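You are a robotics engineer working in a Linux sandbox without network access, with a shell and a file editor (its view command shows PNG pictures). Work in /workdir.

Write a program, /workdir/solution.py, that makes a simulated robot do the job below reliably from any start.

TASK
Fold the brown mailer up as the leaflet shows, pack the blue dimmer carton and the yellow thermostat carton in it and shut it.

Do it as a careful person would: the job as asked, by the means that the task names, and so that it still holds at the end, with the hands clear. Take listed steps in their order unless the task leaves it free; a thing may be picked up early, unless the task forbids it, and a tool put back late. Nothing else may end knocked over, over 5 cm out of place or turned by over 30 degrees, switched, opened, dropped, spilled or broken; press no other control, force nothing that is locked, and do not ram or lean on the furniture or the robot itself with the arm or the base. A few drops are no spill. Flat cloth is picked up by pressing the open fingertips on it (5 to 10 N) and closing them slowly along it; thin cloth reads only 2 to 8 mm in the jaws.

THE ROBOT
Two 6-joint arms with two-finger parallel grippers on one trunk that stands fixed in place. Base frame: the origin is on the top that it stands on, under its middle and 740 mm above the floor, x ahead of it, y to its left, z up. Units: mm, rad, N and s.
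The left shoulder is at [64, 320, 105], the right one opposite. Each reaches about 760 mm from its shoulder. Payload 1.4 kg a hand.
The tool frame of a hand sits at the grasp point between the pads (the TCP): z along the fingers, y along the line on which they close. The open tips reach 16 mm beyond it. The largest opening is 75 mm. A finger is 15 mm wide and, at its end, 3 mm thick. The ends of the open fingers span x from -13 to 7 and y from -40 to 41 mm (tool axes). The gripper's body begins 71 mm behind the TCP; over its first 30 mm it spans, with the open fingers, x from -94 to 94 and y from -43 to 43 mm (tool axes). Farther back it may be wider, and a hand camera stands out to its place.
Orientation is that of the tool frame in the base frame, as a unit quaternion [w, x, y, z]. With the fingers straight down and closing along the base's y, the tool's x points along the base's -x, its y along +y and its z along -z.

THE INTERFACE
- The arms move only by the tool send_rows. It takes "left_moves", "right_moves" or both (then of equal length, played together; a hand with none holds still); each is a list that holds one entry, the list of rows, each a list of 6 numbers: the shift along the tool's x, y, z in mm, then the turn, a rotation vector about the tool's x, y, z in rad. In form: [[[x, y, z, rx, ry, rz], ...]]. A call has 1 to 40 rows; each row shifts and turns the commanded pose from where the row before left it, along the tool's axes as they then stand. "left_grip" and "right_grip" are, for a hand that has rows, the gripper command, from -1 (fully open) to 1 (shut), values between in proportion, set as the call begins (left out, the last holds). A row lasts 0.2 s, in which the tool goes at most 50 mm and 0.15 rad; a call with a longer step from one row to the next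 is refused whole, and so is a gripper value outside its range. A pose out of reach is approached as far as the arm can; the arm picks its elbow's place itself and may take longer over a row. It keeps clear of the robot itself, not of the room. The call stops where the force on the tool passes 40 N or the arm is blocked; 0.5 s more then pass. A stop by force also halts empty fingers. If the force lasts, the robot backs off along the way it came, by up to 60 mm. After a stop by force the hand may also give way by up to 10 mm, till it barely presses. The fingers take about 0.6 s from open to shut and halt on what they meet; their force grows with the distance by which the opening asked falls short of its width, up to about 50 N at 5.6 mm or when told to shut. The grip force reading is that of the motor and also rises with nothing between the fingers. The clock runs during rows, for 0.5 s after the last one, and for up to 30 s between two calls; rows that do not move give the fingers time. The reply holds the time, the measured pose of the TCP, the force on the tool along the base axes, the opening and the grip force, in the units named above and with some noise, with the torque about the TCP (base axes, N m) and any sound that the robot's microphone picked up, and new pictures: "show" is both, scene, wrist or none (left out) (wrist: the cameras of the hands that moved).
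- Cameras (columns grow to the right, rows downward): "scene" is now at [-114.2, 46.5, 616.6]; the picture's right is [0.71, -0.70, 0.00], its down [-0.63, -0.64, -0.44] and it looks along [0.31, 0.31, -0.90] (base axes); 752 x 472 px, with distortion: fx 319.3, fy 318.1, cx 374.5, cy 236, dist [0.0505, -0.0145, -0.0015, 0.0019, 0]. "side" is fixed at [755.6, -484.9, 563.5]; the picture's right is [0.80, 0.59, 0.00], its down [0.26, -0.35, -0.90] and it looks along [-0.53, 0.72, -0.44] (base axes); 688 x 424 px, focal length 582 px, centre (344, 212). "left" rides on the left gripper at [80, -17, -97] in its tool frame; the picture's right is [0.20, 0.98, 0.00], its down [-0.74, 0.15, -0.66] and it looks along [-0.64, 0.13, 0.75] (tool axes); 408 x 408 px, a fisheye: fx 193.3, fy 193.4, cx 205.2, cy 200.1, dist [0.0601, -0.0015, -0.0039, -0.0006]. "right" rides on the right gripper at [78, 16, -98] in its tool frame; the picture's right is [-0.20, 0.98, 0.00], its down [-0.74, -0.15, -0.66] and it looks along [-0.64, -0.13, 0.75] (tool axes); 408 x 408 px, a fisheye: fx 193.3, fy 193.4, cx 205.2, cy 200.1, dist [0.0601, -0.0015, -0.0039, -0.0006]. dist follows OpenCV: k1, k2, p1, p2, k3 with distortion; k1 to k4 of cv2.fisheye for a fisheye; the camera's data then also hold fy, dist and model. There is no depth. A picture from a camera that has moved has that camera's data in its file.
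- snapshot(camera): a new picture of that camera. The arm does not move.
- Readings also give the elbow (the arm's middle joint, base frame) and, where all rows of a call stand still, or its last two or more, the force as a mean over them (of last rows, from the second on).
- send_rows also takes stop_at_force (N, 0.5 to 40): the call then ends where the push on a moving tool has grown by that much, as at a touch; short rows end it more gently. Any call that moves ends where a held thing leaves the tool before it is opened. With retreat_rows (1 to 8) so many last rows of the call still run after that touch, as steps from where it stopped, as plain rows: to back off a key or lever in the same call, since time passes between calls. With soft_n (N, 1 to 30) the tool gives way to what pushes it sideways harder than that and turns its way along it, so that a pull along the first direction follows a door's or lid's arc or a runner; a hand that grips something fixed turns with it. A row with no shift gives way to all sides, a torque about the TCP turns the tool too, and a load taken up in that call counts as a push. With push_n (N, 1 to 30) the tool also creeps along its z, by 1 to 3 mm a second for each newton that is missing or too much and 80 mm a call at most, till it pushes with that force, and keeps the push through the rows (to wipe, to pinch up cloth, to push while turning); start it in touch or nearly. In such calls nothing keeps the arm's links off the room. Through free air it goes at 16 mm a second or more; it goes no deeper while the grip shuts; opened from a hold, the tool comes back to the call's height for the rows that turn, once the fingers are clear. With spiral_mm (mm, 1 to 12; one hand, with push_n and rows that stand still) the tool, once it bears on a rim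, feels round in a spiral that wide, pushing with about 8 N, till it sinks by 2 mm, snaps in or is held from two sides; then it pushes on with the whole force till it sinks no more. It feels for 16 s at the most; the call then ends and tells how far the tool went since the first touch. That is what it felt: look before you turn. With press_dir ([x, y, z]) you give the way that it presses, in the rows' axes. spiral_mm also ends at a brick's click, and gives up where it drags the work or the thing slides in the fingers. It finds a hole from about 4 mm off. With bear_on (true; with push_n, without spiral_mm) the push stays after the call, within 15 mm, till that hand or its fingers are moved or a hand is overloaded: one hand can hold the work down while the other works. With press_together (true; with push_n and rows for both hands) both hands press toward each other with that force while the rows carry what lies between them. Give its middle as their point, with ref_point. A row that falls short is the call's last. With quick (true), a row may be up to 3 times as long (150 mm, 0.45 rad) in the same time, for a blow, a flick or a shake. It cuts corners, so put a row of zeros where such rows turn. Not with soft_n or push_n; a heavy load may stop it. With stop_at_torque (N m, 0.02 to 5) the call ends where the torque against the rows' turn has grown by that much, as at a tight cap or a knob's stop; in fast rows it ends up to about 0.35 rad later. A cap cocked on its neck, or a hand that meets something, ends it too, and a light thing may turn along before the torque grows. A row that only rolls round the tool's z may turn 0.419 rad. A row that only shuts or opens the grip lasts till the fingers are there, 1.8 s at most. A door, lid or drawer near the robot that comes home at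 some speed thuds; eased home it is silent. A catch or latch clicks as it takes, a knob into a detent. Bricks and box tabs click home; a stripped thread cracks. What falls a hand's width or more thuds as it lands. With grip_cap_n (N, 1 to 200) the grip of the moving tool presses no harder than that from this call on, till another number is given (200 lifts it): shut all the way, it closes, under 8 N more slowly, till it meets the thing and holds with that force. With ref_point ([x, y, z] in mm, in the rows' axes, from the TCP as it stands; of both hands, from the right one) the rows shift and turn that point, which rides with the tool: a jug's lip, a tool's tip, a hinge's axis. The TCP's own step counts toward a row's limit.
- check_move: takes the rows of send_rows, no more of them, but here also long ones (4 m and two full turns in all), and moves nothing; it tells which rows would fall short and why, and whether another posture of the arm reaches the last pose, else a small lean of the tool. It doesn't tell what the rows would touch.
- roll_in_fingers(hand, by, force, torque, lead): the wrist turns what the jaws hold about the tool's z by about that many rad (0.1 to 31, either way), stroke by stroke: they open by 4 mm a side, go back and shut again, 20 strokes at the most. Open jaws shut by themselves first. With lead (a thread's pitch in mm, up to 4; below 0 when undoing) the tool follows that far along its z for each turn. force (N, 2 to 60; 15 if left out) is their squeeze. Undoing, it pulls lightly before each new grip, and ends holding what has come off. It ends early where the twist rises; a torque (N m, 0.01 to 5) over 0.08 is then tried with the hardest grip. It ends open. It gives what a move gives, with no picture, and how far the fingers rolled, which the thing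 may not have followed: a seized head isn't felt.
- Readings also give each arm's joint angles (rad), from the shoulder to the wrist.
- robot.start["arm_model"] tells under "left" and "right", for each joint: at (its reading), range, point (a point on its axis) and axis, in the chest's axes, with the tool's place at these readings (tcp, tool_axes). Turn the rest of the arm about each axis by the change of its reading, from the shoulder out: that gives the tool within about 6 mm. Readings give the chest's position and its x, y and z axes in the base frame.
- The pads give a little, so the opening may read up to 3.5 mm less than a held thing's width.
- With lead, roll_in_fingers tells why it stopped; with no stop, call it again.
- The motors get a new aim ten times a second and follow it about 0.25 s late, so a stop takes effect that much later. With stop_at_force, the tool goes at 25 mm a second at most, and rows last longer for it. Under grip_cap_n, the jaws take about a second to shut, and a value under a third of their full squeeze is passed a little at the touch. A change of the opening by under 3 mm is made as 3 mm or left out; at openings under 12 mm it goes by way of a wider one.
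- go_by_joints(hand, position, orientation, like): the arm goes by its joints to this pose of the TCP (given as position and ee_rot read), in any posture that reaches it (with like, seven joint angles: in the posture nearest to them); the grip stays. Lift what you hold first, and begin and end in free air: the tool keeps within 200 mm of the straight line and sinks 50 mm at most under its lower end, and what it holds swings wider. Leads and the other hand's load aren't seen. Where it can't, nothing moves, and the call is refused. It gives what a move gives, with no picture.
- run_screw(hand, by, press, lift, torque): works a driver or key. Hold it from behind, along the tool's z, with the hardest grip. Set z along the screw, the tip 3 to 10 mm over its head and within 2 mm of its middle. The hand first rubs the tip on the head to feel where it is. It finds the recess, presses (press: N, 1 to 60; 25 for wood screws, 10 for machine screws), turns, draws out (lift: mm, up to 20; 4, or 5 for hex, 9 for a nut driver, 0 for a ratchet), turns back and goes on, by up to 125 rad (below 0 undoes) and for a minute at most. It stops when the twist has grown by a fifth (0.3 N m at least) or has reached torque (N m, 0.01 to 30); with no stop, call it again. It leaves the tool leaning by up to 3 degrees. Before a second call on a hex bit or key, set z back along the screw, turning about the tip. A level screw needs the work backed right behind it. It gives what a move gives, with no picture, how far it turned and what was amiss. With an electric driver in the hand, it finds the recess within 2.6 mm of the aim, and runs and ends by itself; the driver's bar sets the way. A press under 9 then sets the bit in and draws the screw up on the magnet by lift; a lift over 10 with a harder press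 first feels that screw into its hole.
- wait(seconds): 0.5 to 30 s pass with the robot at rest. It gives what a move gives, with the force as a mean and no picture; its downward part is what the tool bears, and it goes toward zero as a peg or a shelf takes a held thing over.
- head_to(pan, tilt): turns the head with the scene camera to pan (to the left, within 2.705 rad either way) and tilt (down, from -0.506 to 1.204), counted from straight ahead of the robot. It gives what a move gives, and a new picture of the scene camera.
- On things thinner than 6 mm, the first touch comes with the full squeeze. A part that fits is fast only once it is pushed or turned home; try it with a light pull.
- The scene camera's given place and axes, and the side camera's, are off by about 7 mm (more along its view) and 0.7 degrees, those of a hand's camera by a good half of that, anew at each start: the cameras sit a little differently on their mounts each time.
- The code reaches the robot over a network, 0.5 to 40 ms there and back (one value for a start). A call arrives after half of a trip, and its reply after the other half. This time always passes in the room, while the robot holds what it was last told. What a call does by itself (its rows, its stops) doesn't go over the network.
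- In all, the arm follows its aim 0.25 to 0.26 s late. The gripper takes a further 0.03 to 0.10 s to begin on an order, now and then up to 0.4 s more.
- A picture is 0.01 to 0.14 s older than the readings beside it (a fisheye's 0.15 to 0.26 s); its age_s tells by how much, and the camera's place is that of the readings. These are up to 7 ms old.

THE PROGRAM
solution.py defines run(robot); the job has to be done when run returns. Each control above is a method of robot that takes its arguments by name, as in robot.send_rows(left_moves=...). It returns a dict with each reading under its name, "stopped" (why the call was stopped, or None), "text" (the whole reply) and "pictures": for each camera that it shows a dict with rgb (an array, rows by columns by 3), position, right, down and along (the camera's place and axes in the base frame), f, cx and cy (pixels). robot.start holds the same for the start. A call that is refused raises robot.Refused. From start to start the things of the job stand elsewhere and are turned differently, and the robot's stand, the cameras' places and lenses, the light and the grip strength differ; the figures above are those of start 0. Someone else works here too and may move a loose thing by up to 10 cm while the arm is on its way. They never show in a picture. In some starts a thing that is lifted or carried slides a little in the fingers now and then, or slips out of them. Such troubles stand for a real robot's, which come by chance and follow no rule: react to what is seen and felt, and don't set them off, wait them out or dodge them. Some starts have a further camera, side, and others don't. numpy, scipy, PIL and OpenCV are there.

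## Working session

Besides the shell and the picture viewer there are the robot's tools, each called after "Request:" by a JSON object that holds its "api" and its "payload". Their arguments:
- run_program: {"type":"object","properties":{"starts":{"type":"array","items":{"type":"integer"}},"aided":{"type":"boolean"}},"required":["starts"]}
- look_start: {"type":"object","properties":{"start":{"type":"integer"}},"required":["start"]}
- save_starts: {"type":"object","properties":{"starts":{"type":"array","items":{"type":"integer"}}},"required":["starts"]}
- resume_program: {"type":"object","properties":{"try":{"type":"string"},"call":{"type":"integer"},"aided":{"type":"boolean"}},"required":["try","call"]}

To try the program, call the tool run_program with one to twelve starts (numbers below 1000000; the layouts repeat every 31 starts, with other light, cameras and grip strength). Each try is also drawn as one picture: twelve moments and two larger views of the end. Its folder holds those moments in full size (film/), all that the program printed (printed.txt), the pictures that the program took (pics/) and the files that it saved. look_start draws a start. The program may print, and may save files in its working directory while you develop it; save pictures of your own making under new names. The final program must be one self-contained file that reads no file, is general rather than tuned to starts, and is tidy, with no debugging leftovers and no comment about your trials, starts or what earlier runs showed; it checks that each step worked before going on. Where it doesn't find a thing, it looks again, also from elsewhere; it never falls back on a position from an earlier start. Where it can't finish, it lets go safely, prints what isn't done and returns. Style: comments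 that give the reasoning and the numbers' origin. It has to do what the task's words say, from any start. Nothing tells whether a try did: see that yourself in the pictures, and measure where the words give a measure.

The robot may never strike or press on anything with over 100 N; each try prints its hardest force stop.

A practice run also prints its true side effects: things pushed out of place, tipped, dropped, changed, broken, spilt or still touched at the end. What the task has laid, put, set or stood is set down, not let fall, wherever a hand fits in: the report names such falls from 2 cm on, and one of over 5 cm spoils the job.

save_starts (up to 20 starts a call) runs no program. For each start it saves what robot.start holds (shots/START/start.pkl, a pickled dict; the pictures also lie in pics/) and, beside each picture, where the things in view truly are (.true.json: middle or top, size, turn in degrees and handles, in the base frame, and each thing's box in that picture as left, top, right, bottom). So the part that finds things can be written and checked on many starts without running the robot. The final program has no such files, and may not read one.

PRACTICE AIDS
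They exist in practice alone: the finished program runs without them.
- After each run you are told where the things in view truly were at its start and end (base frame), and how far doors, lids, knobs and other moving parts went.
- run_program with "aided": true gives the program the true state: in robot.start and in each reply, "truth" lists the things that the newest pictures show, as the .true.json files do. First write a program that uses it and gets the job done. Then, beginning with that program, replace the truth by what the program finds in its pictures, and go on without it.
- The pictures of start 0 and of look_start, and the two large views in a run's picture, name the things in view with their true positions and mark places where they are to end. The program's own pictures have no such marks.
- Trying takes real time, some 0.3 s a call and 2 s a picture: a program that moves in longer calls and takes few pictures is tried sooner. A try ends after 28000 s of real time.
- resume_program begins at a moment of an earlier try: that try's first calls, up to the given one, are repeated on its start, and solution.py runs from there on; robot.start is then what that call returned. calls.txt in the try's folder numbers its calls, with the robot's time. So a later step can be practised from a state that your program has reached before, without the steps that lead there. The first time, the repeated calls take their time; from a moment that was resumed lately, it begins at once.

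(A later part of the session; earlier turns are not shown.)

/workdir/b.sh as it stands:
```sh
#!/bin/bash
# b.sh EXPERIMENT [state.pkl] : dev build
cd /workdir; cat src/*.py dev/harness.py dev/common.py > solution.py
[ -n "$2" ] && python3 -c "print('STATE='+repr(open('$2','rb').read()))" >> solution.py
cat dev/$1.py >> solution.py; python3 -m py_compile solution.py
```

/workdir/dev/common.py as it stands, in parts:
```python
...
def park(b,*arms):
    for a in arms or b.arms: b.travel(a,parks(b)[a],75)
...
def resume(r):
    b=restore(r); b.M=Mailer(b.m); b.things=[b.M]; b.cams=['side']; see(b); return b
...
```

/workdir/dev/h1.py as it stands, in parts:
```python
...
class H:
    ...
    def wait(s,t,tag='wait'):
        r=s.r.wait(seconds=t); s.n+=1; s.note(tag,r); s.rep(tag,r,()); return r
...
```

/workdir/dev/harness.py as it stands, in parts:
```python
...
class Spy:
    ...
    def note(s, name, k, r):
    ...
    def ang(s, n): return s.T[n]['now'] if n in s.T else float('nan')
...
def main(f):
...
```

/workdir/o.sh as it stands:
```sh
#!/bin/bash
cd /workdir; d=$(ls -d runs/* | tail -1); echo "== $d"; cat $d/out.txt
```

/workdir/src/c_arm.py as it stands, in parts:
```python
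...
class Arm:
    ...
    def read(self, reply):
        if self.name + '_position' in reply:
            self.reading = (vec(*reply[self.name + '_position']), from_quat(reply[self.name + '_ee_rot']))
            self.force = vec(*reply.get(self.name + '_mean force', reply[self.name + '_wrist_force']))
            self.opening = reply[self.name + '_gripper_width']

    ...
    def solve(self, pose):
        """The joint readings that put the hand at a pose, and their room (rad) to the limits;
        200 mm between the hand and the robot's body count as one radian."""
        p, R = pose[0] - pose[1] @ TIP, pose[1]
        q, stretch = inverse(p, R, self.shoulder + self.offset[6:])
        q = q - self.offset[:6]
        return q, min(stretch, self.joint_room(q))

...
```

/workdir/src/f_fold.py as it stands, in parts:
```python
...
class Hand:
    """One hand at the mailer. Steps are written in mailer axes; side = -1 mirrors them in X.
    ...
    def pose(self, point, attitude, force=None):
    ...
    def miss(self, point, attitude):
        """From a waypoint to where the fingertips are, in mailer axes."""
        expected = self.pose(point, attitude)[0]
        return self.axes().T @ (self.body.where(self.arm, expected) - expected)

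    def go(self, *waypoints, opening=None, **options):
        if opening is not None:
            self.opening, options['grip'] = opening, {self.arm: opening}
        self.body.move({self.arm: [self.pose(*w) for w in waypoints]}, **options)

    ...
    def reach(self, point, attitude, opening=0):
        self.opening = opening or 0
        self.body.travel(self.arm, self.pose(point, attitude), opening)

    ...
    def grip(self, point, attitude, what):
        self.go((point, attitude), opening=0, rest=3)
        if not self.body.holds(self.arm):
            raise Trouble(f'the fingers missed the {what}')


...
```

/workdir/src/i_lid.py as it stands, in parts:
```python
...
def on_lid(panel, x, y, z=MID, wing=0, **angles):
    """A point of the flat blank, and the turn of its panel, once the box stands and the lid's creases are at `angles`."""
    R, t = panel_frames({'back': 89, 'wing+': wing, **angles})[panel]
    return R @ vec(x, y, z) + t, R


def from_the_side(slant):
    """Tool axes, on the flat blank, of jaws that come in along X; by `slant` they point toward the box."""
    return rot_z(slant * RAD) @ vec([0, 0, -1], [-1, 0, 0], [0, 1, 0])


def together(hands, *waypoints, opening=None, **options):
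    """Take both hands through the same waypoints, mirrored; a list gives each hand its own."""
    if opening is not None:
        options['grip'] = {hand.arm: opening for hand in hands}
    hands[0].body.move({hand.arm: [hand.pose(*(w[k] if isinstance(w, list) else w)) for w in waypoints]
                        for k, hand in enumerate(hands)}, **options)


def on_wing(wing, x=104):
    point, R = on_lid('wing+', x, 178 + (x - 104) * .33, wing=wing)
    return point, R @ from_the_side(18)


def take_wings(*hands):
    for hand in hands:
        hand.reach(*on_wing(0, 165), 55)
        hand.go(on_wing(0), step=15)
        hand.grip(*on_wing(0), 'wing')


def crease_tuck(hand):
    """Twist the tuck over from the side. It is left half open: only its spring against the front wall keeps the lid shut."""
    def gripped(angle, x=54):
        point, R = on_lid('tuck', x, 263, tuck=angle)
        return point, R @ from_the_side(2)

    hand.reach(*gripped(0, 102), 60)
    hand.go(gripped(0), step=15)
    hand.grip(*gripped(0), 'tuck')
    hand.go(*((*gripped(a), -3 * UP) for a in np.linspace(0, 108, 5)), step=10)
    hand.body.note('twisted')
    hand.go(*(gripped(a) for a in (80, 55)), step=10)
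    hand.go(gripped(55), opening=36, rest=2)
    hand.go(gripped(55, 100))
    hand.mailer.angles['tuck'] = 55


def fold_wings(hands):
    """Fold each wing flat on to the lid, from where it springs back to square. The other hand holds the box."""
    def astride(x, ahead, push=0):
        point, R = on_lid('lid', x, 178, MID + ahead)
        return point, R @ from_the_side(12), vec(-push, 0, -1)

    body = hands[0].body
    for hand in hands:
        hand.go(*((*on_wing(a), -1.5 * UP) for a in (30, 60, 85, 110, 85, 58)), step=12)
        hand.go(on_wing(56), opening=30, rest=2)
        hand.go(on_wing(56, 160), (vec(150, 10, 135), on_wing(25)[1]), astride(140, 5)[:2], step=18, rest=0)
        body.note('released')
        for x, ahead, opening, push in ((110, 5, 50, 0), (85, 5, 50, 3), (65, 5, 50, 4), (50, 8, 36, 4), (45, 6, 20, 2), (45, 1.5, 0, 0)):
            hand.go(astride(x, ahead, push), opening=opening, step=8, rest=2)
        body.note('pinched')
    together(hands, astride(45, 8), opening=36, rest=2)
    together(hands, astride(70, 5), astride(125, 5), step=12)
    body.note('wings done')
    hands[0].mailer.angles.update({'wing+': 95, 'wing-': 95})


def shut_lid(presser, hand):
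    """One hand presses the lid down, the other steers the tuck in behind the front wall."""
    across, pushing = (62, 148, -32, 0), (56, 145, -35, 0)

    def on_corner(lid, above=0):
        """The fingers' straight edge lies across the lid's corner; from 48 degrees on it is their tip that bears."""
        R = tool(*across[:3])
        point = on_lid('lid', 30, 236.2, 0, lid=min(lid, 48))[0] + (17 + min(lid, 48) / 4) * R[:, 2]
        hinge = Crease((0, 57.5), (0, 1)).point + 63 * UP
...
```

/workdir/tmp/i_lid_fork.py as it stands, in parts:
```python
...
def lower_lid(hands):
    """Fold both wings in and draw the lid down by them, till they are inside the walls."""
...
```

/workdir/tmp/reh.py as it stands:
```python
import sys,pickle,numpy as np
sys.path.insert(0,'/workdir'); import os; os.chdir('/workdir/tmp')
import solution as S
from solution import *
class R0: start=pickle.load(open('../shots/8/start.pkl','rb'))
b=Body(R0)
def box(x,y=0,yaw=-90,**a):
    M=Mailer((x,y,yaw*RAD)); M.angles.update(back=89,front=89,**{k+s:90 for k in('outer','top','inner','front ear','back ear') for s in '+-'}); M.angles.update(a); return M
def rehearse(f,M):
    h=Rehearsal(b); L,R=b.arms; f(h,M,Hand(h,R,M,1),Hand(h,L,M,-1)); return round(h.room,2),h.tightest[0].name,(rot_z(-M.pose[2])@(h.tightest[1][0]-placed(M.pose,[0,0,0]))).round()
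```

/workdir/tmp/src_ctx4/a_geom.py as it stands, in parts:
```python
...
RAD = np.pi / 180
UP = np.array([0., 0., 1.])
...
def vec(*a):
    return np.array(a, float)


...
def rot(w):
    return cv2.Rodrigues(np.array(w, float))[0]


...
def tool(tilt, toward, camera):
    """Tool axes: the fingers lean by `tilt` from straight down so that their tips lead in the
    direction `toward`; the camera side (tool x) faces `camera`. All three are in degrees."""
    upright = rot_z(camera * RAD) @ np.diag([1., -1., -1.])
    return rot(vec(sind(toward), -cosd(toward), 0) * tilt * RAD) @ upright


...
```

```bash
cd /workdir; ./o.sh | sed -E 's/ (l|r)(be|fe|iw|ow|wt)=[0-9]+//g; s/ (bw|fw)=[0-9]+//g' | cut -c1-230; python3 - <<'E'
import pickle
L=pickle.load(open('/workdir/runs/070_start8/log.pkl','rb'))
for e in L:
    T={t['name'][13:]:t.get('now') for t in e['reply'].get('truth') or []}
    if T: print(e['name'][:4],e['reply']['t'],T.get('tuck flap'),T.get('right lid wing'),T.get('left lid wing'),end=' | ')
E
```

```text
== runs/074_start8
580 held 15: r [ 17.4 -33.   69.7] e[-35.2  14.4  43.1] F[ 1.8 -0.5  7.3] w0 | M[315.0, 0.0] -100.0 t0 llw=91 l=91 rlw=103 tf=92
583 free: r [ 22.7 -33.6 108.6] e[-1.3  1.4 -9.4] F[-0.9  0.6 -1.7] w0 | M[315.0, 0.0] -100.0 t0 llw=91 l=91 rlw=103 tf=92
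586 held 30: r [ 16.  -32.7  69.4] e[-36.6  14.7  42.9] F[ 4.2 -1.7  5.2] w0 | M[315.0, 0.0] -100.0 t0 llw=91 l=91 rlw=103 tf=91
589 free: r [ 21.6 -32.9 108.2] e[-2.4  2.1 -9.8] F[-0.5  1.3 -0.5] w0 | M[315.0, 0.0] -100.0 t0 llw=91 l=91 rlw=103 tf=91
593 held 60: r [ 16.2 -30.9  69.7] e[-36.5  16.5  43.1] F[ 1.6 -0.7  5.6] w0 | M[315.0, 0.0] -100.0 t0 llw=91 l=91 rlw=103 tf=90
596 free: r [ 21.2 -31.9 107.8] e[ -2.8   3.1 -10.2] F[-0.1  0.8 -1.3] w0 | M[315.0, 0.0] -100.0 t0 llw=91 l=91 rlw=103 tf=90
602 held 120: r [ 16.5 -31.2  69.6] e[-36.3  17.2  43.1] F[ 0.5 -0.4  7.8] w0 | M[316.0, 0.0] -100.0 t0 llw=91 l=91 rlw=103 tf=89
605 free: r [ 20.8 -32.3 108.2] e[-3.4  3.7 -9.8] F[-1.   0.4 -3.4] w0 | M[316.0, 0.0] -100.0 t0 llw=91 l=91 rlw=103 tf=89
615 held 240: r [ 15.7 -30.4  69.9] e[-37.1  17.9  43.4] F[-0.3  0.4  8.5] w0 | M[316.0, 0.0] -100.0 t0 llw=90 l=91 rlw=103 tf=88
618 free: r [ 19.7 -31.  107.2] e[ -3.3   4.2 -10.8] F[ 0.1  0.1 -2.1] w0 | M[315.0, -1.0] -100.0 t0 llw=90 l=91 rlw=103 tf=88
calls 618 t 1279.2 cpu 1
star 624.3 None 1.9 -1.3 | Traceback (most recent call last):
  File "<stdin>", line 5, in <module>
KeyError: 't'
```

```bash
cd /workdir; cat > dev/x10.py <<'E'
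def ex(r):
    b=resume(r); L,R=b.arms; b.cams=[]; b.who=''; real=type(r._r).__name__!='Fake'
    if not real: b.M.angles={}
    b.M.angles.update(back=89,front=89,lid=0,tuck=0,**{k+s:90 for k in('outer','top','inner','front ear','back ear') for s in '+-'})
    A,B=Hand(b,R,b.M,1),Hand(b,L,b.M,-1)
    take_wings(B)
    def gripped(angle, x=54):
        point, R = on_lid('tuck', x, 263, tuck=angle)
        return point, R @ from_the_side(2)
    A.reach(*gripped(0, 102), 60); A.go(gripped(0), step=15)
    a0=0
    for hold in (0,5,15,40):
        A.grip(*gripped(a0), 'tuck')
        A.go(*((*gripped(a), -3 * UP) for a in np.linspace(a0, 108, 5)), step=10)
        if hold: r.wait(seconds=hold/2); r.wait(seconds=hold/2)
        b.note(f'held {hold}')
        A.go(gripped(90),step=10); A.go(gripped(75),opening=60,rest=3); b.note('free')
        a0=r.ang('tuck flap') if real else 60
        if not a0>0: a0=65
        A.go(gripped(a0))
    A.go(gripped(a0,100)); take_wings(A); a0=0
    for hold in (0,10,40):
        A.grip(*on_wing(a0),'wing')
        A.go(*((*on_wing(a), -1.5 * UP) for a in np.linspace(a0,110,5)), step=12)
        if hold: r.wait(seconds=hold/2); r.wait(seconds=hold/2)
        b.note(f'held {hold}')
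        A.go(on_wing(85),step=10); A.go(on_wing(70),opening=50,rest=3); b.note('free')
        a0=r.ang('right lid wing') if real else 60
        if not a0>0: a0=65
        A.go(on_wing(a0))
run=main(ex)
E
./b.sh x10 runs/061_start8/state453.pkl; N=3 python3 tmp/dry.py 8 298 -7 -91
```

```text
521 free: | M[298.0, -7.0] -91.0 t0 
calls 522 t 0.0 cpu 0
```

Request:
{"api": "resume_program", "payload": {"try": "061_start8", "call": 453, "aided": true}}

```text
start 8: the program ran to its end; ended at 829 s after 69 calls; force stops 0; side effects: spares box left dust is still touched; picture: runs/075_start8/film.png
truly, at the start (base frame, mm): brown mailer middle [219.0, 135.0, 2.0], turned 94.0 degrees; blue dimmer carton middle [252.0, 468.0, 19.0], turned 48.0 degrees; brown mailer inside top [215.0, 135.0, 3.0], turned 94.0 degrees; yellow thermostat carton middle [185.0, 528.0, 17.0], turned 48.0 degrees; order board middle [220.0, 497.0, 4.0], turned 48.0 degrees; brown mailer left inner wall middle [233.0, -59.0, 2.0], turned to 0.0 degrees (shut 90.0, open 0.0); brown mailer left wall top middle [230.0, -25.0, 2.0], turned to 0.0 degrees (shut 90.0, open 0.0); brown mailer left front ear middle [316.0, 25.0, 2.0], turned to -0.0 degrees (shut 90.0, open 0.0); brown mailer left outer wall middle [228.0, 10.0, 2.0], turned to -0.0 degrees (shut 90.0, open 0.0); brown mailer right inner wall middle [205.0, 328.0, 2.0], turned to 0.0 degrees (shut 90.0, open 0.0); brown mailer right wall top middle [207.0, 294.0, 2.0], turned to 0.0 degrees (shut 90.0, open 0.0); brown mailer left back ear middle [138.0, 12.0, 2.0], turned to 0.0 degrees (shut 90.0, open 0.0); brown mailer right back ear middle [122.0, 244.0, 2.0], turned to 0.0 degrees (shut 90.0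, open 0.0); brown mailer right outer wall middle [210.0, 259.0, 2.0], turned to -0.0 degrees (shut 90.0, open 0.0)
truly, at the end (base frame, mm): brown mailer middle [303.0, -5.0, 2.0], turned -92.0 degrees; blue dimmer carton middle [255.0, 470.0, 19.0], turned 47.0 degrees; brown mailer inside top [307.0, -5.0, 3.0], turned -92.0 degrees; yellow thermostat carton middle [318.0, 28.0, 12.0], turned 0.0 degrees; brown mailer left lid wing middle [364.0, 98.0, 123.0], turned to 1.3 degrees (shut 90.0, open 0.0); brown mailer right lid wing middle [337.0, -98.0, 123.0], turned to 64.5 degrees (shut 90.0, open 0.0); brown mailer right wall top middle [300.0, -95.0, 65.0], turned to 90.2 degrees (shut 90.0, open 0.0); brown mailer right outer wall middle [300.0, -99.0, 33.0], turned to 89.6 degrees (shut 90.0, open 0.0); brown mailer right inner wall middle [300.0, -91.0, 34.0], turned to 89.1 degrees (shut 90.0, open 0.0); brown mailer left wall top middle [306.0, 85.0, 65.0], turned to 84.6 degrees (shut 90.0, open 0.0); brown mailer lid middle [361.0, -7.0, 122.0], turned to 0.1 degrees (shut 90.0, open 0.0); brown mailer left outer wall middle [306.0, 88.0, 33.0], turned to 89.6 degrees (shut 90.0, open 0.0); brown mailer left inner wall middle [306.0, 81.0, 34.0], turned to 94.7 degrees (shut 90.0, open 0.0); brown mailer tuck flap middle [339.0, -6.0, 196.0], turned to 52.3 degrees (shut 90.0, open 0.0); brown mailer back wall middle [362.0, -7.0, 33.0], turned to 90.2 degrees (shut 90.0, open 0.0); brown mailer front wall middle [244.0, -3.0, 33.0], turned to 89.7 degrees (shut 90.0, open 0.0)
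truly, parts that move: brown mailer left inner wall turns from 90 (shut) to 0 (open) degrees: 0 at the start, 0 to 94.7 on the way, 94.7 at the end; brown mailer left wall top turns from 90 (shut) to 0 (open) degrees: 0 at the start, 0 to 84.8 on the way, 84.6 at the end; brown mailer left front ear turns from 90 (shut) to 0 (open) degrees: -0 at the start, -0 to -0 on the way, -0 at the end; brown mailer left outer wall turns from 90 (shut) to 0 (open) degrees: -0 at the start, -0 to 89.6 on the way, 89.6 at the end; brown mailer right inner wall turns from 90 (shut) to 0 (open) degrees: 0 at the start, 0 to 89.1 on the way, 89.1 at the end; brown mailer right wall top turns from 90 (shut) to 0 (open) degrees: 0 at the start, 0 to 90.5 on the way, 90.2 at the end; brown mailer left back ear turns from 90 (shut) to 0 (open) degrees: 0 at the start, 0 to 0 on the way, 0 at the end; brown mailer right back ear turns from 90 (shut) to 0 (open) degrees: 0 at the start, 0 to 0 on the way, 0 at the end
```

```bash
cd /workdir; ./o.sh | sed -E 's/ (l|r)(be|fe|iw|ow|wt)=[0-9]+//g; s/ (bw|fw)=[0-9]+//g' | cut -c1-230; cat > dev/x11.py <<'E'
def ex(r):
    b=resume(r); L,R=b.arms; b.cams=[]; b.who='r'
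    A=Hand(b,R,b.M,1); across=(62,140,-40,0); p=vec(24,-35,68)
    for hold in (0,0,4,8):
        if hold or r.n>578: A.go((p+10*UP,across),(p,across,-6*UP),step=6)
        if hold: r.wait(seconds=hold)
        b.note(f'held {hold}')
        A.go((p,across),(p+50*UP,across),step=5); r.wait(seconds=2); b.note('free')
run=main(ex)
E
./b.sh x11 runs/071_start8/state576.pkl; N=2 python3 tmp/dry.py 8 315 0 -100
```

```text
== runs/075_start8
462 held 0: | M[299.0, -8.0] -91.0 t0 rlw=2 tf=109
465 free: | M[298.0, -9.0] -91.0 t0 rlw=2 tf=55
471 held 5: | M[297.0, -10.0] -91.0 t0 rlw=2 tf=110
474 free: | M[296.0, -10.0] -92.0 t0 rlw=2 tf=64
480 held 15: | M[297.0, -10.0] -91.0 t0 rlw=2 tf=109
483 free: | M[296.0, -11.0] -91.0 t0 rlw=2 tf=65
489 held 40: | M[295.0, -11.0] -92.0 t0 rlw=2 tf=110
492 free: | M[295.0, -11.0] -92.0 t0 rlw=2 tf=65
500 held 0: | M[302.0, 7.0] -97.0 t0 llw=8 rlw=102 tf=54
503 free: | M[300.0, -1.0] -95.0 t0 llw=5 rlw=51 tf=54
509 held 10: | M[303.0, -4.0] -93.0 t0 llw=2 rlw=108 tf=52
512 free: | M[302.0, -4.0] -93.0 t0 llw=2 rlw=64 tf=52
518 held 40: | M[303.0, -5.0] -92.0 t0 rlw=109 tf=52
521 free: | M[303.0, -5.0] -92.0 t0 rlw=64 tf=52
calls 522 t 828.6 cpu 1
calls 598 t 0.0 cpu 0
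```

Request:
{"api": "resume_program", "payload": {"try": "071_start8", "call": 576, "aided": true}}

```text
start 8: the program ran to its end; ended at 803 s after 22 calls; force stops 0; side effects: none; picture: runs/076_start8/film.png
truly, at the start (base frame, mm): brown mailer middle [219.0, 135.0, 2.0], turned 94.0 degrees; blue dimmer carton middle [252.0, 468.0, 19.0], turned 48.0 degrees; brown mailer inside top [215.0, 135.0, 3.0], turned 94.0 degrees; yellow thermostat carton middle [185.0, 528.0, 17.0], turned 48.0 degrees; order board middle [220.0, 497.0, 4.0], turned 48.0 degrees; brown mailer left inner wall middle [233.0, -59.0, 2.0], turned to 0.0 degrees (shut 90.0, open 0.0); brown mailer left wall top middle [230.0, -25.0, 2.0], turned to 0.0 degrees (shut 90.0, open 0.0); brown mailer left front ear middle [316.0, 25.0, 2.0], turned to -0.0 degrees (shut 90.0, open 0.0); brown mailer left outer wall middle [228.0, 10.0, 2.0], turned to -0.0 degrees (shut 90.0, open 0.0); brown mailer right inner wall middle [205.0, 328.0, 2.0], turned to 0.0 degrees (shut 90.0, open 0.0); brown mailer right wall top middle [207.0, 294.0, 2.0], turned to 0.0 degrees (shut 90.0, open 0.0); brown mailer left back ear middle [138.0, 12.0, 2.0], turned to 0.0 degrees (shut 90.0, open 0.0); brown mailer right back ear middle [122.0, 244.0, 2.0], turned to 0.0 degrees (shut 90.0, open 0.0); brown mailer right outer wall middle [210.0, 259.0, 2.0], turned to -0.0 degrees (shut 90.0, open 0.0)
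truly, at the end (base frame, mm): brown mailer middle [315.0, 0.0, 2.0], turned -100.0 degrees; blue dimmer carton middle [255.0, 470.0, 19.0], turned 47.0 degrees; brown mailer lid middle [316.0, 0.0, 62.0], turned to 91.1 degrees (shut 90.0, open 0.0); brown mailer right wall top middle [299.0, -89.0, 65.0], turned to 90.2 degrees (shut 90.0, open 0.0); brown mailer tuck flap middle [261.0, 10.0, 32.0], turned to 90.4 degrees (shut 90.0, open 0.0); brown mailer front wall middle [257.0, 10.0, 33.0], turned to 89.3 degrees (shut 90.0, open 0.0); brown mailer right lid wing middle [302.0, -76.0, 39.0], turned to 103.0 degrees (shut 90.0, open 0.0); brown mailer right front ear middle [267.0, -83.0, 32.0], turned to 89.5 degrees (shut 90.0, open 0.0); brown mailer right inner wall middle [300.0, -85.0, 34.0], turned to 89.2 degrees (shut 90.0, open 0.0); brown mailer right outer wall middle [298.0, -92.0, 33.0], turned to 89.6 degrees (shut 90.0, open 0.0); brown mailer left front ear middle [299.0, 94.0, 32.0], turned to 89.5 degrees (shut 90.0, open 0.0); brown mailer left wall top middle [332.0, 88.0, 65.0], turned to 84.6 degrees (shut 90.0, open 0.0); brown mailer left inner wall middle [331.0, 85.0, 34.0], turned to 94.7 degrees (shut 90.0, open 0.0); brown mailer left outer wall middle [332.0, 92.0, 33.0], turned to 89.6 degrees (shut 90.0, open 0.0); mailer leaflet middle [-212.0, 138.0, 133.0], turned 97.0 degrees; order board middle [224.0, 505.0, 4.0], turned 47.0 degrees
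truly, parts that move: brown mailer left inner wall turns from 90 (shut) to 0 (open) degrees: 0 at the start, 0 to 94.7 on the way, 94.7 at the end; brown mailer left wall top turns from 90 (shut) to 0 (open) degrees: 0 at the start, 0 to 84.6 on the way, 84.6 at the end; brown mailer left front ear turns from 90 (shut) to 0 (open) degrees: -0 at the start, -0 to 89.5 on the way, 89.5 at the end; brown mailer left outer wall turns from 90 (shut) to 0 (open) degrees: -0 at the start, -0 to 89.6 on the way, 89.6 at the end; brown mailer right inner wall turns from 90 (shut) to 0 (open) degrees: 0 at the start, 0 to 89.2 on the way, 89.2 at the end; brown mailer right wall top turns from 90 (shut) to 0 (open) degrees: 0 at the start, 0 to 90.2 on the way, 90.2 at the end; brown mailer left back ear turns from 90 (shut) to 0 (open) degrees: 0 at the start, 0 to 0 on the way, 0 at the end; brown mailer right back ear turns from 90 (shut) to 0 (open) degrees: 0 at the start, 0 to 0 on the way, 0 at the end
```

```bash
cd /workdir; ./o.sh | sed -E 's/ (l|r)(be|fe|iw|ow|wt)=[0-9]+//g' | cut -c1-230
```

```text
== runs/076_start8
578 held 0: r [ 24.2 -34.8  68.2] e[-49.5  23.2  58.8] F[ 0.2 -0.2  9.1] w0 | M[315.0, 0.0] -100.0 t0 fw=89 l=91 tf=92
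581 free: r [ 21.1 -34.  108.5] e[-2.9  1.  -9.5] F[-0.3  0.7 -1.2] w0 | M[315.0, 0.0] -100.0 t0 fw=89 l=91 tf=92
583 held 0: r [ 16.5 -31.8  69.6] e[-36.1  15.6  43. ] F[ 0.9 -0.6  6.4] w0 | M[315.0, 0.0] -100.0 t0 fw=89 l=91 tf=91
586 free: r [ 21.  -33.4 108.7] e[-3.   1.6 -9.3] F[-0.6  1.  -1.7] w0 | M[315.0, 0.0] -100.0 t0 fw=89 l=91 tf=91
589 held 4: r [ 15.3 -31.4  69.6] e[-37.4  16.   43. ] F[ 4.1 -1.7  5. ] w0 | M[315.0, 0.0] -100.0 t0 fw=89 l=91 tf=91
592 free: r [ 20.3 -33.2 109.1] e[-3.7  1.8 -8.9] F[ 4.3  0.  -4. ] w0 | M[315.0, 0.0] -100.0 t0 fw=89 l=91 tf=91
595 held 8: r [ 15.8 -29.4  69.7] e[-36.8  17.9  43.1] F[ 1.6 -0.2  8.4] w0 | M[315.0, 0.0] -100.0 t0 fw=89 l=91 tf=90
598 free: r [ 21.2 -31.2 107.4] e[ -2.8   3.8 -10.6] F[ 0.2 -0.3 -1.7] w0 | M[315.0, 0.0] -100.0 t0 fw=89 l=91 tf=90
calls 598 t 802.7 cpu 0
```

```bash
cd /workdir
cd tmp; cat > g5.py <<'E'
from reh import *
def wedge(lid,tuck,r,p,x=20):
    a=on_lid('tuck',x,236.2+r,0,lid=lid,tuck=tuck)[0]; c=on_lid('lid',x,236.2-r,0,lid=lid)[0]
    R=rot([(lid+tuck/2-90)*RAD,0,0])@tool(p,180,0)
    return (a+c)/2-6*R[:,0],R,np.linalg.norm(a-c)
for x in (260,290,320):
  for p in (20,35,50):
    H=Hand(b,b.right,box(x),1)
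    print(x,p,[round(b.right.solve(H.pose(*wedge(l,t,r,p)[:2]))[1].item(),2) for l,t,r in ((0,65,5),(30,65,0),(30,65,40),(45,65,0),(45,65,40),(50,90,40),(54,115,40),(68,115,40),(90,90,40))])
print([ (wedge(l,t,40,35)[0].round(),round(wedge(l,t,40,35)[2])) for l,t in ((30,65),(45,65),(50,90),(54,115),(68,115))])
E
python3 g5.py
```

```text
260 20 [-0.97, -0.22, -0.1, 0.17, 0.26, 0.55, 0.67, 0.48, 0.24]
260 35 [-0.89, 0.09, 0.2, 0.45, 0.54, 0.69, 0.64, 0.45, 0.28]
260 50 [-0.47, 0.43, 0.54, 0.71, 0.66, 0.63, 0.6, 0.38, 0.17]
290 20 [-0.97, -0.37, -0.2, 0.11, 0.21, 0.53, 0.79, 0.62, 0.38]
290 35 [-0.9, -0.0, 0.11, 0.39, 0.49, 0.79, 0.75, 0.6, 0.42]
290 50 [-0.78, 0.35, 0.45, 0.7, 0.76, 0.75, 0.65, 0.42, 0.21]
320 20 [-1.14, -0.57, -0.37, 0.05, 0.15, 0.51, 0.81, 0.76, 0.52]
320 35 [-0.91, -0.12, 0.01, 0.34, 0.43, 0.77, 0.87, 0.67, 0.44]
320 50 [-0.8, 0.25, 0.36, 0.64, 0.73, 0.88, 0.72, 0.47, 0.25]
[(array([ 15.,  -3., 150.]), 69), (array([ 15., -23., 130.]), 69), (array([ 15., -24., 116.]), 59), (array([ 15., -21., 106.]), 46), (array([ 15., -28.,  85.]), 46)]
```

```bash
cd /workdir; python3 - <<'E'
s=open('src/i_lid.py').read()
a=s.index('def shut_lid(')
s=s[:a]+'''def lower_lid(hand):
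    """Break the lid's crease, which takes the wings inside the walls. The fingers' straight edge lies across the lid's
    corner and slides on it, so that the push is too steep to shift the box."""
    across = (62, 140, -40, 0)

    def on_corner(lid, above=0):
        R = tool(*across[:3])
        return on_lid('lid', 20, 236.2, 0, lid=lid)[0] + (15 + lid / 4) * R[:, 2] - 6 * R[:, 0] + above * UP, across

    hand.reach(*on_corner(0, 25))
    hand.go(*((*on_corner(lid), vec(0, -.4, -1) * force) for lid, force in ((3, 3), (15, 5), (26, 5), (36, 4), (46, 3))), step=8)
    hand.body.note('lid 46')
    hand.go((*on_corner(54), vec(0, 0, -2)), step=8, rest=25)
    hand.body.note('lid 54')
    hand.go(on_corner(45, 10), on_corner(33, 30), step=10)


def tuck_in(hand):
    """Squeeze the corner of lid and tuck between the fingertips till the tuck clears the front wall, and lower it."""
    def wedge(lid, tuck, force=0, above=0, radius=35):
        front, rear = on_lid('tuck', 5, 236.2 + radius, 0, lid=lid, tuck=tuck)[0], on_lid('lid', 5, 236.2 - radius, 0, lid=lid)[0]
        R = rot([(lid + tuck / 2 - 90) * RAD, 0, 0]) @ tool(45, 180, 0)
        return ((front + rear) / 2 - 6 * R[:, 0] - above * R[:, 2], R, -force * UP), np.linalg.norm(front - rear)

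    lid, tuck = hand.mailer.angles['lid'], hand.mailer.angles['tuck']
    (point, R, _), width = wedge(lid, tuck, above=30)
    hand.reach(point, R, width)
    hand.go(wedge(lid, tuck)[0], wedge(lid + 3, tuck, 2)[0], step=8)
    hand.body.note('seated')
    for lid, tuck in ((42, 82), (48, 100), (53, 117), (61, 117), (70, 113)):
        waypoint, width = wedge(lid, tuck, 2)
        hand.go(waypoint, opening=width, step=6, rest=2)
        hand.body.note(f'wedge {lid} {tuck} {hand.miss(*waypoint[:2])}')
    hand.go(wedge(70, 113, 2)[0], rest=20)
    hand.go(wedge(70, 113, above=8)[0], wedge(70, 113, above=60)[0], opening=54, step=8)


def press_shut(hand):
    """Press the lid home and hold it till its crease has set."""
    upright = (10, 160, -60, 0)

    def on_top(lid, force=0, above=0):
        return on_lid('lid', 5, 215, -2, lid=lid)[0] + above * UP, upright, -force * UP

    lid = hand.mailer.angles['lid']
    hand.reach(*on_top(lid, above=25)[:2])
    hand.go(on_top(lid), on_top(82, 6), on_top(90, 12), step=6, rest=30)
    hand.body.note('pressed')
    hand.go(on_top(90), on_top(90, above=10), step=3, rest=0)
    hand.go(on_top(90, above=55))
'''
s=s.replace("np.linspace(0, 108, 5)), step=10)","np.linspace(0, 108, 5)), step=10, rest=25)").replace("for a in (80, 55)), step=10)\n    hand.go(gripped(55), opening=36, rest=2)\n    hand.go(gripped(55, 100))\n    hand.mailer.angles['tuck'] = 55","for a in (85, 65)), step=10)\n    hand.go(gripped(65), opening=36, rest=2)\n    hand.go(gripped(65, 100))\n    hand.mailer.angles['tuck'] = 65")
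s=s.replace("""        body.note('pinched')
""","""        body.note('pinched')
    body.robot.wait(seconds=5)
""")
open('src/i_lid.py','w').write(s)
E
cat > dev/x8.py <<'E'
def ex(r):
    b=resume(r); L,R=b.arms; b.cams=['side']; real=type(r._r).__name__!='Fake'; b.who='r'
    if not real: b.M.angles={}
    b.M.angles.update(back=89,front=89,lid=0,tuck=0,**{k+s:90 for k in('outer','top','inner','front ear','back ear') for s in '+-'})
    H=[Hand(b,R,b.M,1),Hand(b,L,b.M,-1)]
    take_wings(H[1]); crease_tuck(H[0]); take_wings(H[0]); fold_wings(H); b.mark(); park(b,L)
    lower_lid(H[0]); b.note('free'); b.mark()
    if not real: b.M.angles.update(lid=33,tuck=65)
    tuck_in(H[0]); b.note('free'); b.mark()
    if not real: b.M.angles.update(lid=68,tuck=104)
    if b.M.angles['lid']>60: press_shut(H[0])
    r.wait(seconds=10); b.note('end'); b.mark()
run=main(ex)
E
./b.sh x8 runs/061_start8/state453.pkl; for x in 270 298; do N=3 python3 tmp/dry.py 8 $x -7 -91 | tail -5; grep LOADED tmp/out.txt; done
```

```text
STATE 545
calls 545 t 0.0 cpu 0

STATE 545
calls 545 t 0.0 cpu 0
```

Request:
{"api": "resume_program", "payload": {"try": "061_start8", "call": 453, "aided": true}}

```text
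start 8: the program ran to its end; ended at 763 s after 89 calls; force stops 0; side effects: spares box flap is still touched; picture: runs/077_start8/film.png
truly, at the start (base frame, mm): brown mailer middle [219.0, 135.0, 2.0], turned 94.0 degrees; blue dimmer carton middle [252.0, 468.0, 19.0], turned 48.0 degrees; brown mailer inside top [215.0, 135.0, 3.0], turned 94.0 degrees; yellow thermostat carton middle [185.0, 528.0, 17.0], turned 48.0 degrees; order board middle [220.0, 497.0, 4.0], turned 48.0 degrees; brown mailer left inner wall middle [233.0, -59.0, 2.0], turned to 0.0 degrees (shut 90.0, open 0.0); brown mailer left wall top middle [230.0, -25.0, 2.0], turned to 0.0 degrees (shut 90.0, open 0.0); brown mailer left front ear middle [316.0, 25.0, 2.0], turned to -0.0 degrees (shut 90.0, open 0.0); brown mailer left outer wall middle [228.0, 10.0, 2.0], turned to -0.0 degrees (shut 90.0, open 0.0); brown mailer right inner wall middle [205.0, 328.0, 2.0], turned to 0.0 degrees (shut 90.0, open 0.0); brown mailer right wall top middle [207.0, 294.0, 2.0], turned to 0.0 degrees (shut 90.0, open 0.0); brown mailer left back ear middle [138.0, 12.0, 2.0], turned to 0.0 degrees (shut 90.0, open 0.0); brown mailer right back ear middle [122.0, 244.0, 2.0], turned to 0.0 degrees (shut 90.0, open 0.0); brown mailer right outer wall middle [210.0, 259.0, 2.0], turned to -0.0 degrees (shut 90.0, open 0.0)
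truly, at the end (base frame, mm): brown mailer middle [328.0, -3.0, 2.0], turned -88.0 degrees; blue dimmer carton middle [255.0, 470.0, 19.0], turned 47.0 degrees; brown mailer inside top [332.0, -3.0, 3.0], turned -88.0 degrees; yellow thermostat carton middle [340.0, 32.0, 12.0], turned 3.0 degrees; brown mailer tuck flap middle [270.0, -5.0, 122.0], turned to 63.5 degrees (shut 90.0, open 0.0); brown mailer right lid wing middle [328.0, -80.0, 82.0], turned to 103.0 degrees (shut 90.0, open 0.0); brown mailer front wall middle [269.0, -5.0, 33.0], turned to 89.7 degrees (shut 90.0, open 0.0); brown mailer lid middle [340.0, -3.0, 99.0], turned to 51.4 degrees (shut 90.0, open 0.0); brown mailer right wall top middle [331.0, -93.0, 65.0], turned to 90.2 degrees (shut 90.0, open 0.0); brown mailer right front ear middle [298.0, -94.0, 32.0], turned to 89.5 degrees (shut 90.0, open 0.0); brown mailer right outer wall middle [331.0, -97.0, 33.0], turned to 89.6 degrees (shut 90.0, open 0.0); brown mailer left lid wing middle [324.0, 74.0, 82.0], turned to 100.8 degrees (shut 90.0, open 0.0); order board middle [224.0, 505.0, 4.0], turned 47.0 degrees; brown mailer left wall top middle [326.0, 87.0, 65.0], turned to 84.5 degrees (shut 90.0, open 0.0); brown mailer back wall middle [387.0, -1.0, 33.0], turned to 91.2 degrees (shut 90.0, open 0.0); brown mailer left inner wall middle [326.0, 83.0, 34.0], turned to 94.8 degrees (shut 90.0, open 0.0)
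truly, parts that move: brown mailer left inner wall turns from 90 (shut) to 0 (open) degrees: 0 at the start, 0 to 94.8 on the way, 94.8 at the end; brown mailer left wall top turns from 90 (shut) to 0 (open) degrees: 0 at the start, 0 to 84.8 on the way, 84.5 at the end; brown mailer left front ear turns from 90 (shut) to 0 (open) degrees: -0 at the start, -0 to -0 on the way, -0 at the end; brown mailer left outer wall turns from 90 (shut) to 0 (open) degrees: -0 at the start, -0 to 89.6 on the way, 89.6 at the end; brown mailer right inner wall turns from 90 (shut) to 0 (open) degrees: 0 at the start, 0 to 89.1 on the way, 89.1 at the end; brown mailer right wall top turns from 90 (shut) to 0 (open) degrees: 0 at the start, 0 to 90.5 on the way, 90.2 at the end; brown mailer left back ear turns from 90 (shut) to 0 (open) degrees: 0 at the start, 0 to 0 on the way, 0 at the end; brown mailer right back ear turns from 90 (shut) to 0 (open) degrees: 0 at the start, 0 to 0 on the way, 0 at the end
```

```bash
cd /workdir; ./o.sh | sed -E 's/ (l|r)(be|fe|iw|ow|wt)=[0-9]+//g; s/ (bw|fw)=[0-9]+//g' | cut -c1-230; CROP=310,160,500,330 python3 dev/sheet.py L side 565 999 260 1950
```

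```text
== runs/077_start8
464 twisted: r [ 50.6  41.9 173.5] e[-2.6  6.7 18.6] F[-0.4  0.6  5.1] w2 | M[298.0, -8.0] -91.0 t0 rlw=2 tf=109
475 released: r [137.9  56.2 116. ] e[-3.2  0.6 -4.5] F[-4.8 -4.5  0.2] w30 | M[301.0, -5.0] -92.0 t0 rlw=52 tf=53
483 pinched: r [ 43.9  58.  110.8] e[-3.2 -1.6 -5. ] F[ 1.  -3.3  0.6] w7 | M[299.0, -4.0] -93.0 t0 llw=2 rlw=172 tf=53
488 released: r [ 43.8  60.  111. ] e[-3.2 -1.6 -4.8] F[ 0.2 -0.6  0.5] w7 | M[297.0, -4.0] -93.0 t1 llw=53 rlw=172 tf=53
496 pinched: r [ 43.7  59.  111. ] e[-3.3 -2.7 -4.8] F[ 1.5 -1.2  0.5] w7 | M[296.0, -5.0] -92.0 t0 llw=172 rlw=172 tf=53
501 wings done: r [122.6  45.3 110.2] e[-3.7  1.1 -6. ] F[-0.8 -1.7  0.9] w36 | M[307.0, -8.0] -90.0 t0 llw=101 rlw=104 tf=53
STATE 502
507 lid 46: r [  8.6 -13.3 122.7] e[-12.1   9.6  11. ] F[-2.5  3.5  4.1] w0 | M[313.0, 3.0] -90.0 t0 llw=101 l=56 rlw=103 tf=62
510 lid 54: r [  8.4 -14.3 119.3] e[-8.5  9.6  9.3] F[-0.5  1.7  2.8] w0 | M[313.0, 3.0] -90.0 t0 llw=101 l=58 rlw=103 tf=62
513 free: r [  7.5  18.7 178.1] e[-3.9  0.5 -8.4] F[ 0.5 -1.8 -1.6] w0 | M[305.0, 2.0] -92.0 t0 llw=101 l=34 rlw=103 tf=62
STATE 514
518 seated: r [  0.3 -13.2 135.5] e[-5.2 -2.5 -3.1] F[-0.4  2.   2.1] w62 | M[305.0, 3.0] -92.0 t0 llw=101 l=42 rlw=103 tf=64
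521 wedge 42 82 [ -1.   -4.7 -10.2]: r [  0.4 -26.  123.1] e[-6.4 -2.4 -1.8] F[-2.8  4.4  3.6] w55 | M[309.0, 3.0] -91.0 t0 llw=101 l=54 rlw=103 tf=68
524 wedge 48 100 [  0.4  -5.9 -13.1]: r [  0.3 -39.8 107.9] e[-6.5 -1.3 -2.5] F[-2.6  4.8  3.9] w47 | M[318.0, 2.0] -90.0 t0 llw=101 l=63 rlw=103 tf=71
527 wedge 53 117 [  0.6  -5.1 -14.9]: r [  0.5 -47.4  96.6] e[-7.2  0.6 -2.1] F[-3.   3.5  3. ] w39 | M[326.0, 2.0] -90.0 t0 llw=101 l=70 rlw=103 tf=74
530 wedge 61 117 [  0.3  -3.2 -13.8]: r [  0.1 -52.3  85.9] e[-7.8  2.5  0.2] F[-2.2  1.5  2.5] w39 | M[327.0, 2.0] -90.0 t0 llw=101 l=76 rlw=103 tf=74
533 wedge 70 113 [  0.4  -0.7 -12.4]: r [ -0.  -55.3  73.4] e[-7.8  4.7  2.2] F[-2.2  2.   2.9] w39 | M[327.0, 2.0] -90.0 t0 llw=101 l=82 rlw=103 tf=72
537 free: r [ 28.5 -79.9 115.7] e[-4.8  3.6 -4.1] F[-0.7  1.1 -0.6] w54 | M[328.0, -3.0] -88.0 t0 llw=101 l=51 rlw=103 tf=64
STATE 538
541 end: r [ 28.5 -79.9 115.7] e[-4.8  3.6 -4.1] F[-0.7  1.1 -0.6] w54 | M[328.0, -3.0] -88.0 t0 llw=101 l=51 rlw=103 tf=64
STATE 542
calls 542 t 762.9 cpu 1
12
```

View /workdir/tmp/s.png

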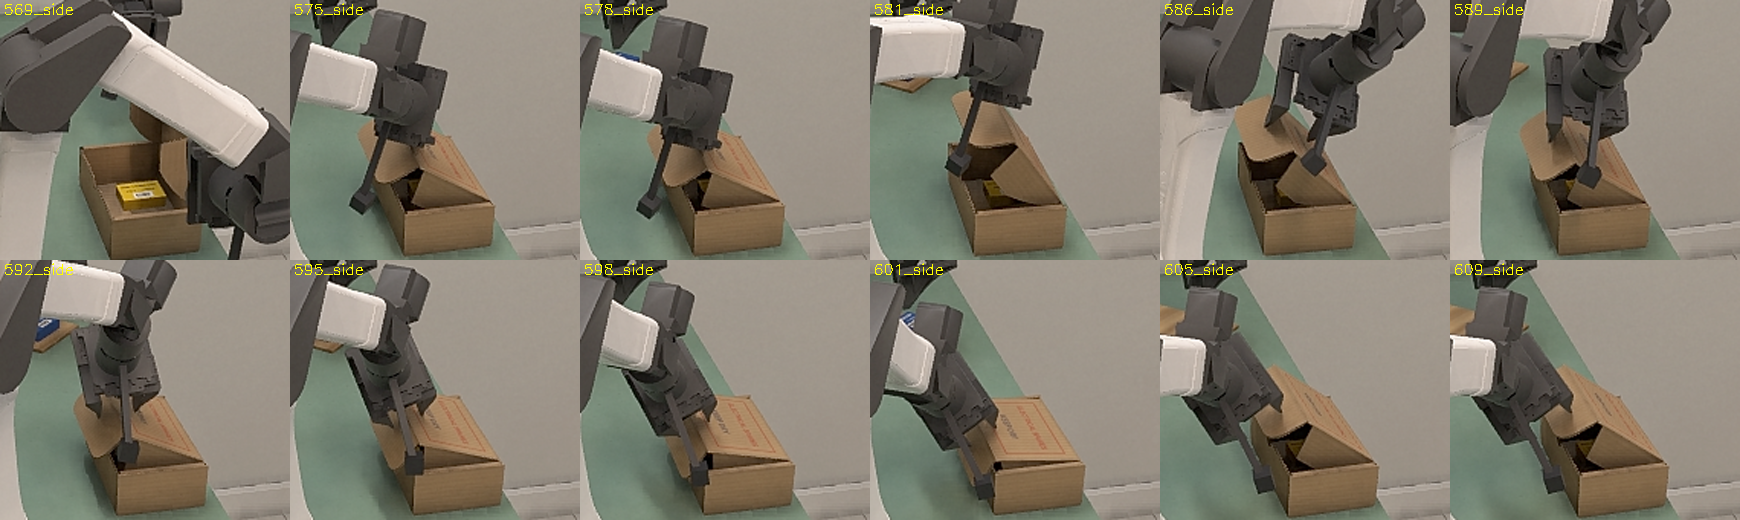

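```bash
cd /workdir; python3 - <<'E'
s=open('src/i_lid.py').read()
a=s.index('def tuck_in(');b=s.index('def press_shut(')
s=s[:a]+'''def tuck_in(hand, stop):
    """Straddle the corner of lid and tuck. The front finger bends the tuck till it clears the front wall, the rear one
    brings the lid down. The box is too light to bend the tuck against, so the other hand stands behind it."""
    def wedge(lid, tuck, radius, push=0, above=0):
        front, rear = on_lid('tuck', 5, 236.2 + radius, 0, lid=lid, tuck=tuck)[0], on_lid('lid', 5, 201, 0, lid=lid)[0]
        R = rot([np.arctan2(*(rear - front)[:0:-1]), 0, 0]) @ tool(45, 180, 0)
        return ((front + rear) / 2 - 6 * R[:, 0] - above * R[:, 2], R, vec(0, push, 0)), np.linalg.norm(front - rear)

    behind, leaning = vec(-5, 64, 46), rot([-12 * RAD, 0, 0]) @ tool(40, 180, 0)
    stop.reach(behind + vec(20, 25, 25), leaning)
    stop.go((behind, leaning), step=10)
    lid, tuck = hand.mailer.angles['lid'], hand.mailer.angles['tuck']
    (point, R, _), width = wedge(lid, tuck, 44, above=30)
    hand.reach(point, R, width)
    hand.go(wedge(lid, tuck, 44)[0], wedge(lid + 5, tuck + 3, 44, .5)[0], step=8)
    hand.body.note('seated')
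    for lid, tuck, radius, push in ((42, 82, 43, 1.5), (47, 100, 41, 2.5), (52, 117, 39, 3), (61, 117, 37, 3), (70, 113, 34, 2.5)):
        waypoint, width = wedge(lid, tuck, radius, push)
        together((hand, stop), [waypoint, (behind, leaning, vec(0, -push, 0))], grip={hand.arm: width}, step=6, rest=2)
        hand.body.note(f'wedge {lid} {tuck} {hand.miss(*waypoint[:2])}')
    hand.body.robot.wait(seconds=4)
    together((hand, stop), [wedge(70, 113, 34, above=4)[0], (behind + vec(0, 5, 0), leaning)], grip={hand.arm: 54}, step=8)
    together((hand, stop), [wedge(70, 113, 34, above=60)[0], (behind + vec(60, 25, 60), leaning)], step=12)


'''+s[b:]
open('src/i_lid.py','w').write(s)
E
cat > dev/x8.py <<'E'
def ex(r):
    b=resume(r); L,R=b.arms; b.cams=['side']; real=type(r._r).__name__!='Fake'; b.who='lr'
    if not real: b.M.angles={}
    b.M.angles.update(back=89,front=89,lid=34,tuck=62,**{k+s:90 for k in('outer','top','inner','front ear','back ear','wing') for s in '+-'})
    H=[Hand(b,R,b.M,1),Hand(b,L,b.M,-1)]
    tuck_in(*H); b.note('free'); b.mark()
    if not real: b.M.angles.update(lid=68,tuck=104)
    if b.M.angles['lid']>60: press_shut(H[0])
    r.wait(seconds=10); b.note('end'); b.mark()
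run=main(ex)
E
./b.sh x8 runs/077_start8/state514.pkl; for x in 270 305; do N=3 python3 tmp/dry.py 8 $x 2 -92 | tail -5; grep LOADED tmp/out.txt; done
cd tmp; sed -i 's/^def rehearse(f,M):/Rehearsal.robot=type("W",(),dict(wait=lambda *a,**k:0))()\ndef rehearse(f,M):/' reh.py; python3 -c "
from reh import *
for x in (260,290,320): print(rehearse(lambda h,M,A,B:tuck_in(A,B),box(x,lid=34,tuck=62)))"
```

```text
STATE 551
calls 551 t 0.0 cpu 0

STATE 551
calls 551 t 0.0 cpu 0

(np.float64(-0.09), 'right', array([  1., -12., 149.]))
(np.float64(-0.09), 'right', array([  1., -12., 149.]))
(np.float64(-0.09), 'right', array([  1., -12., 149.]))
```

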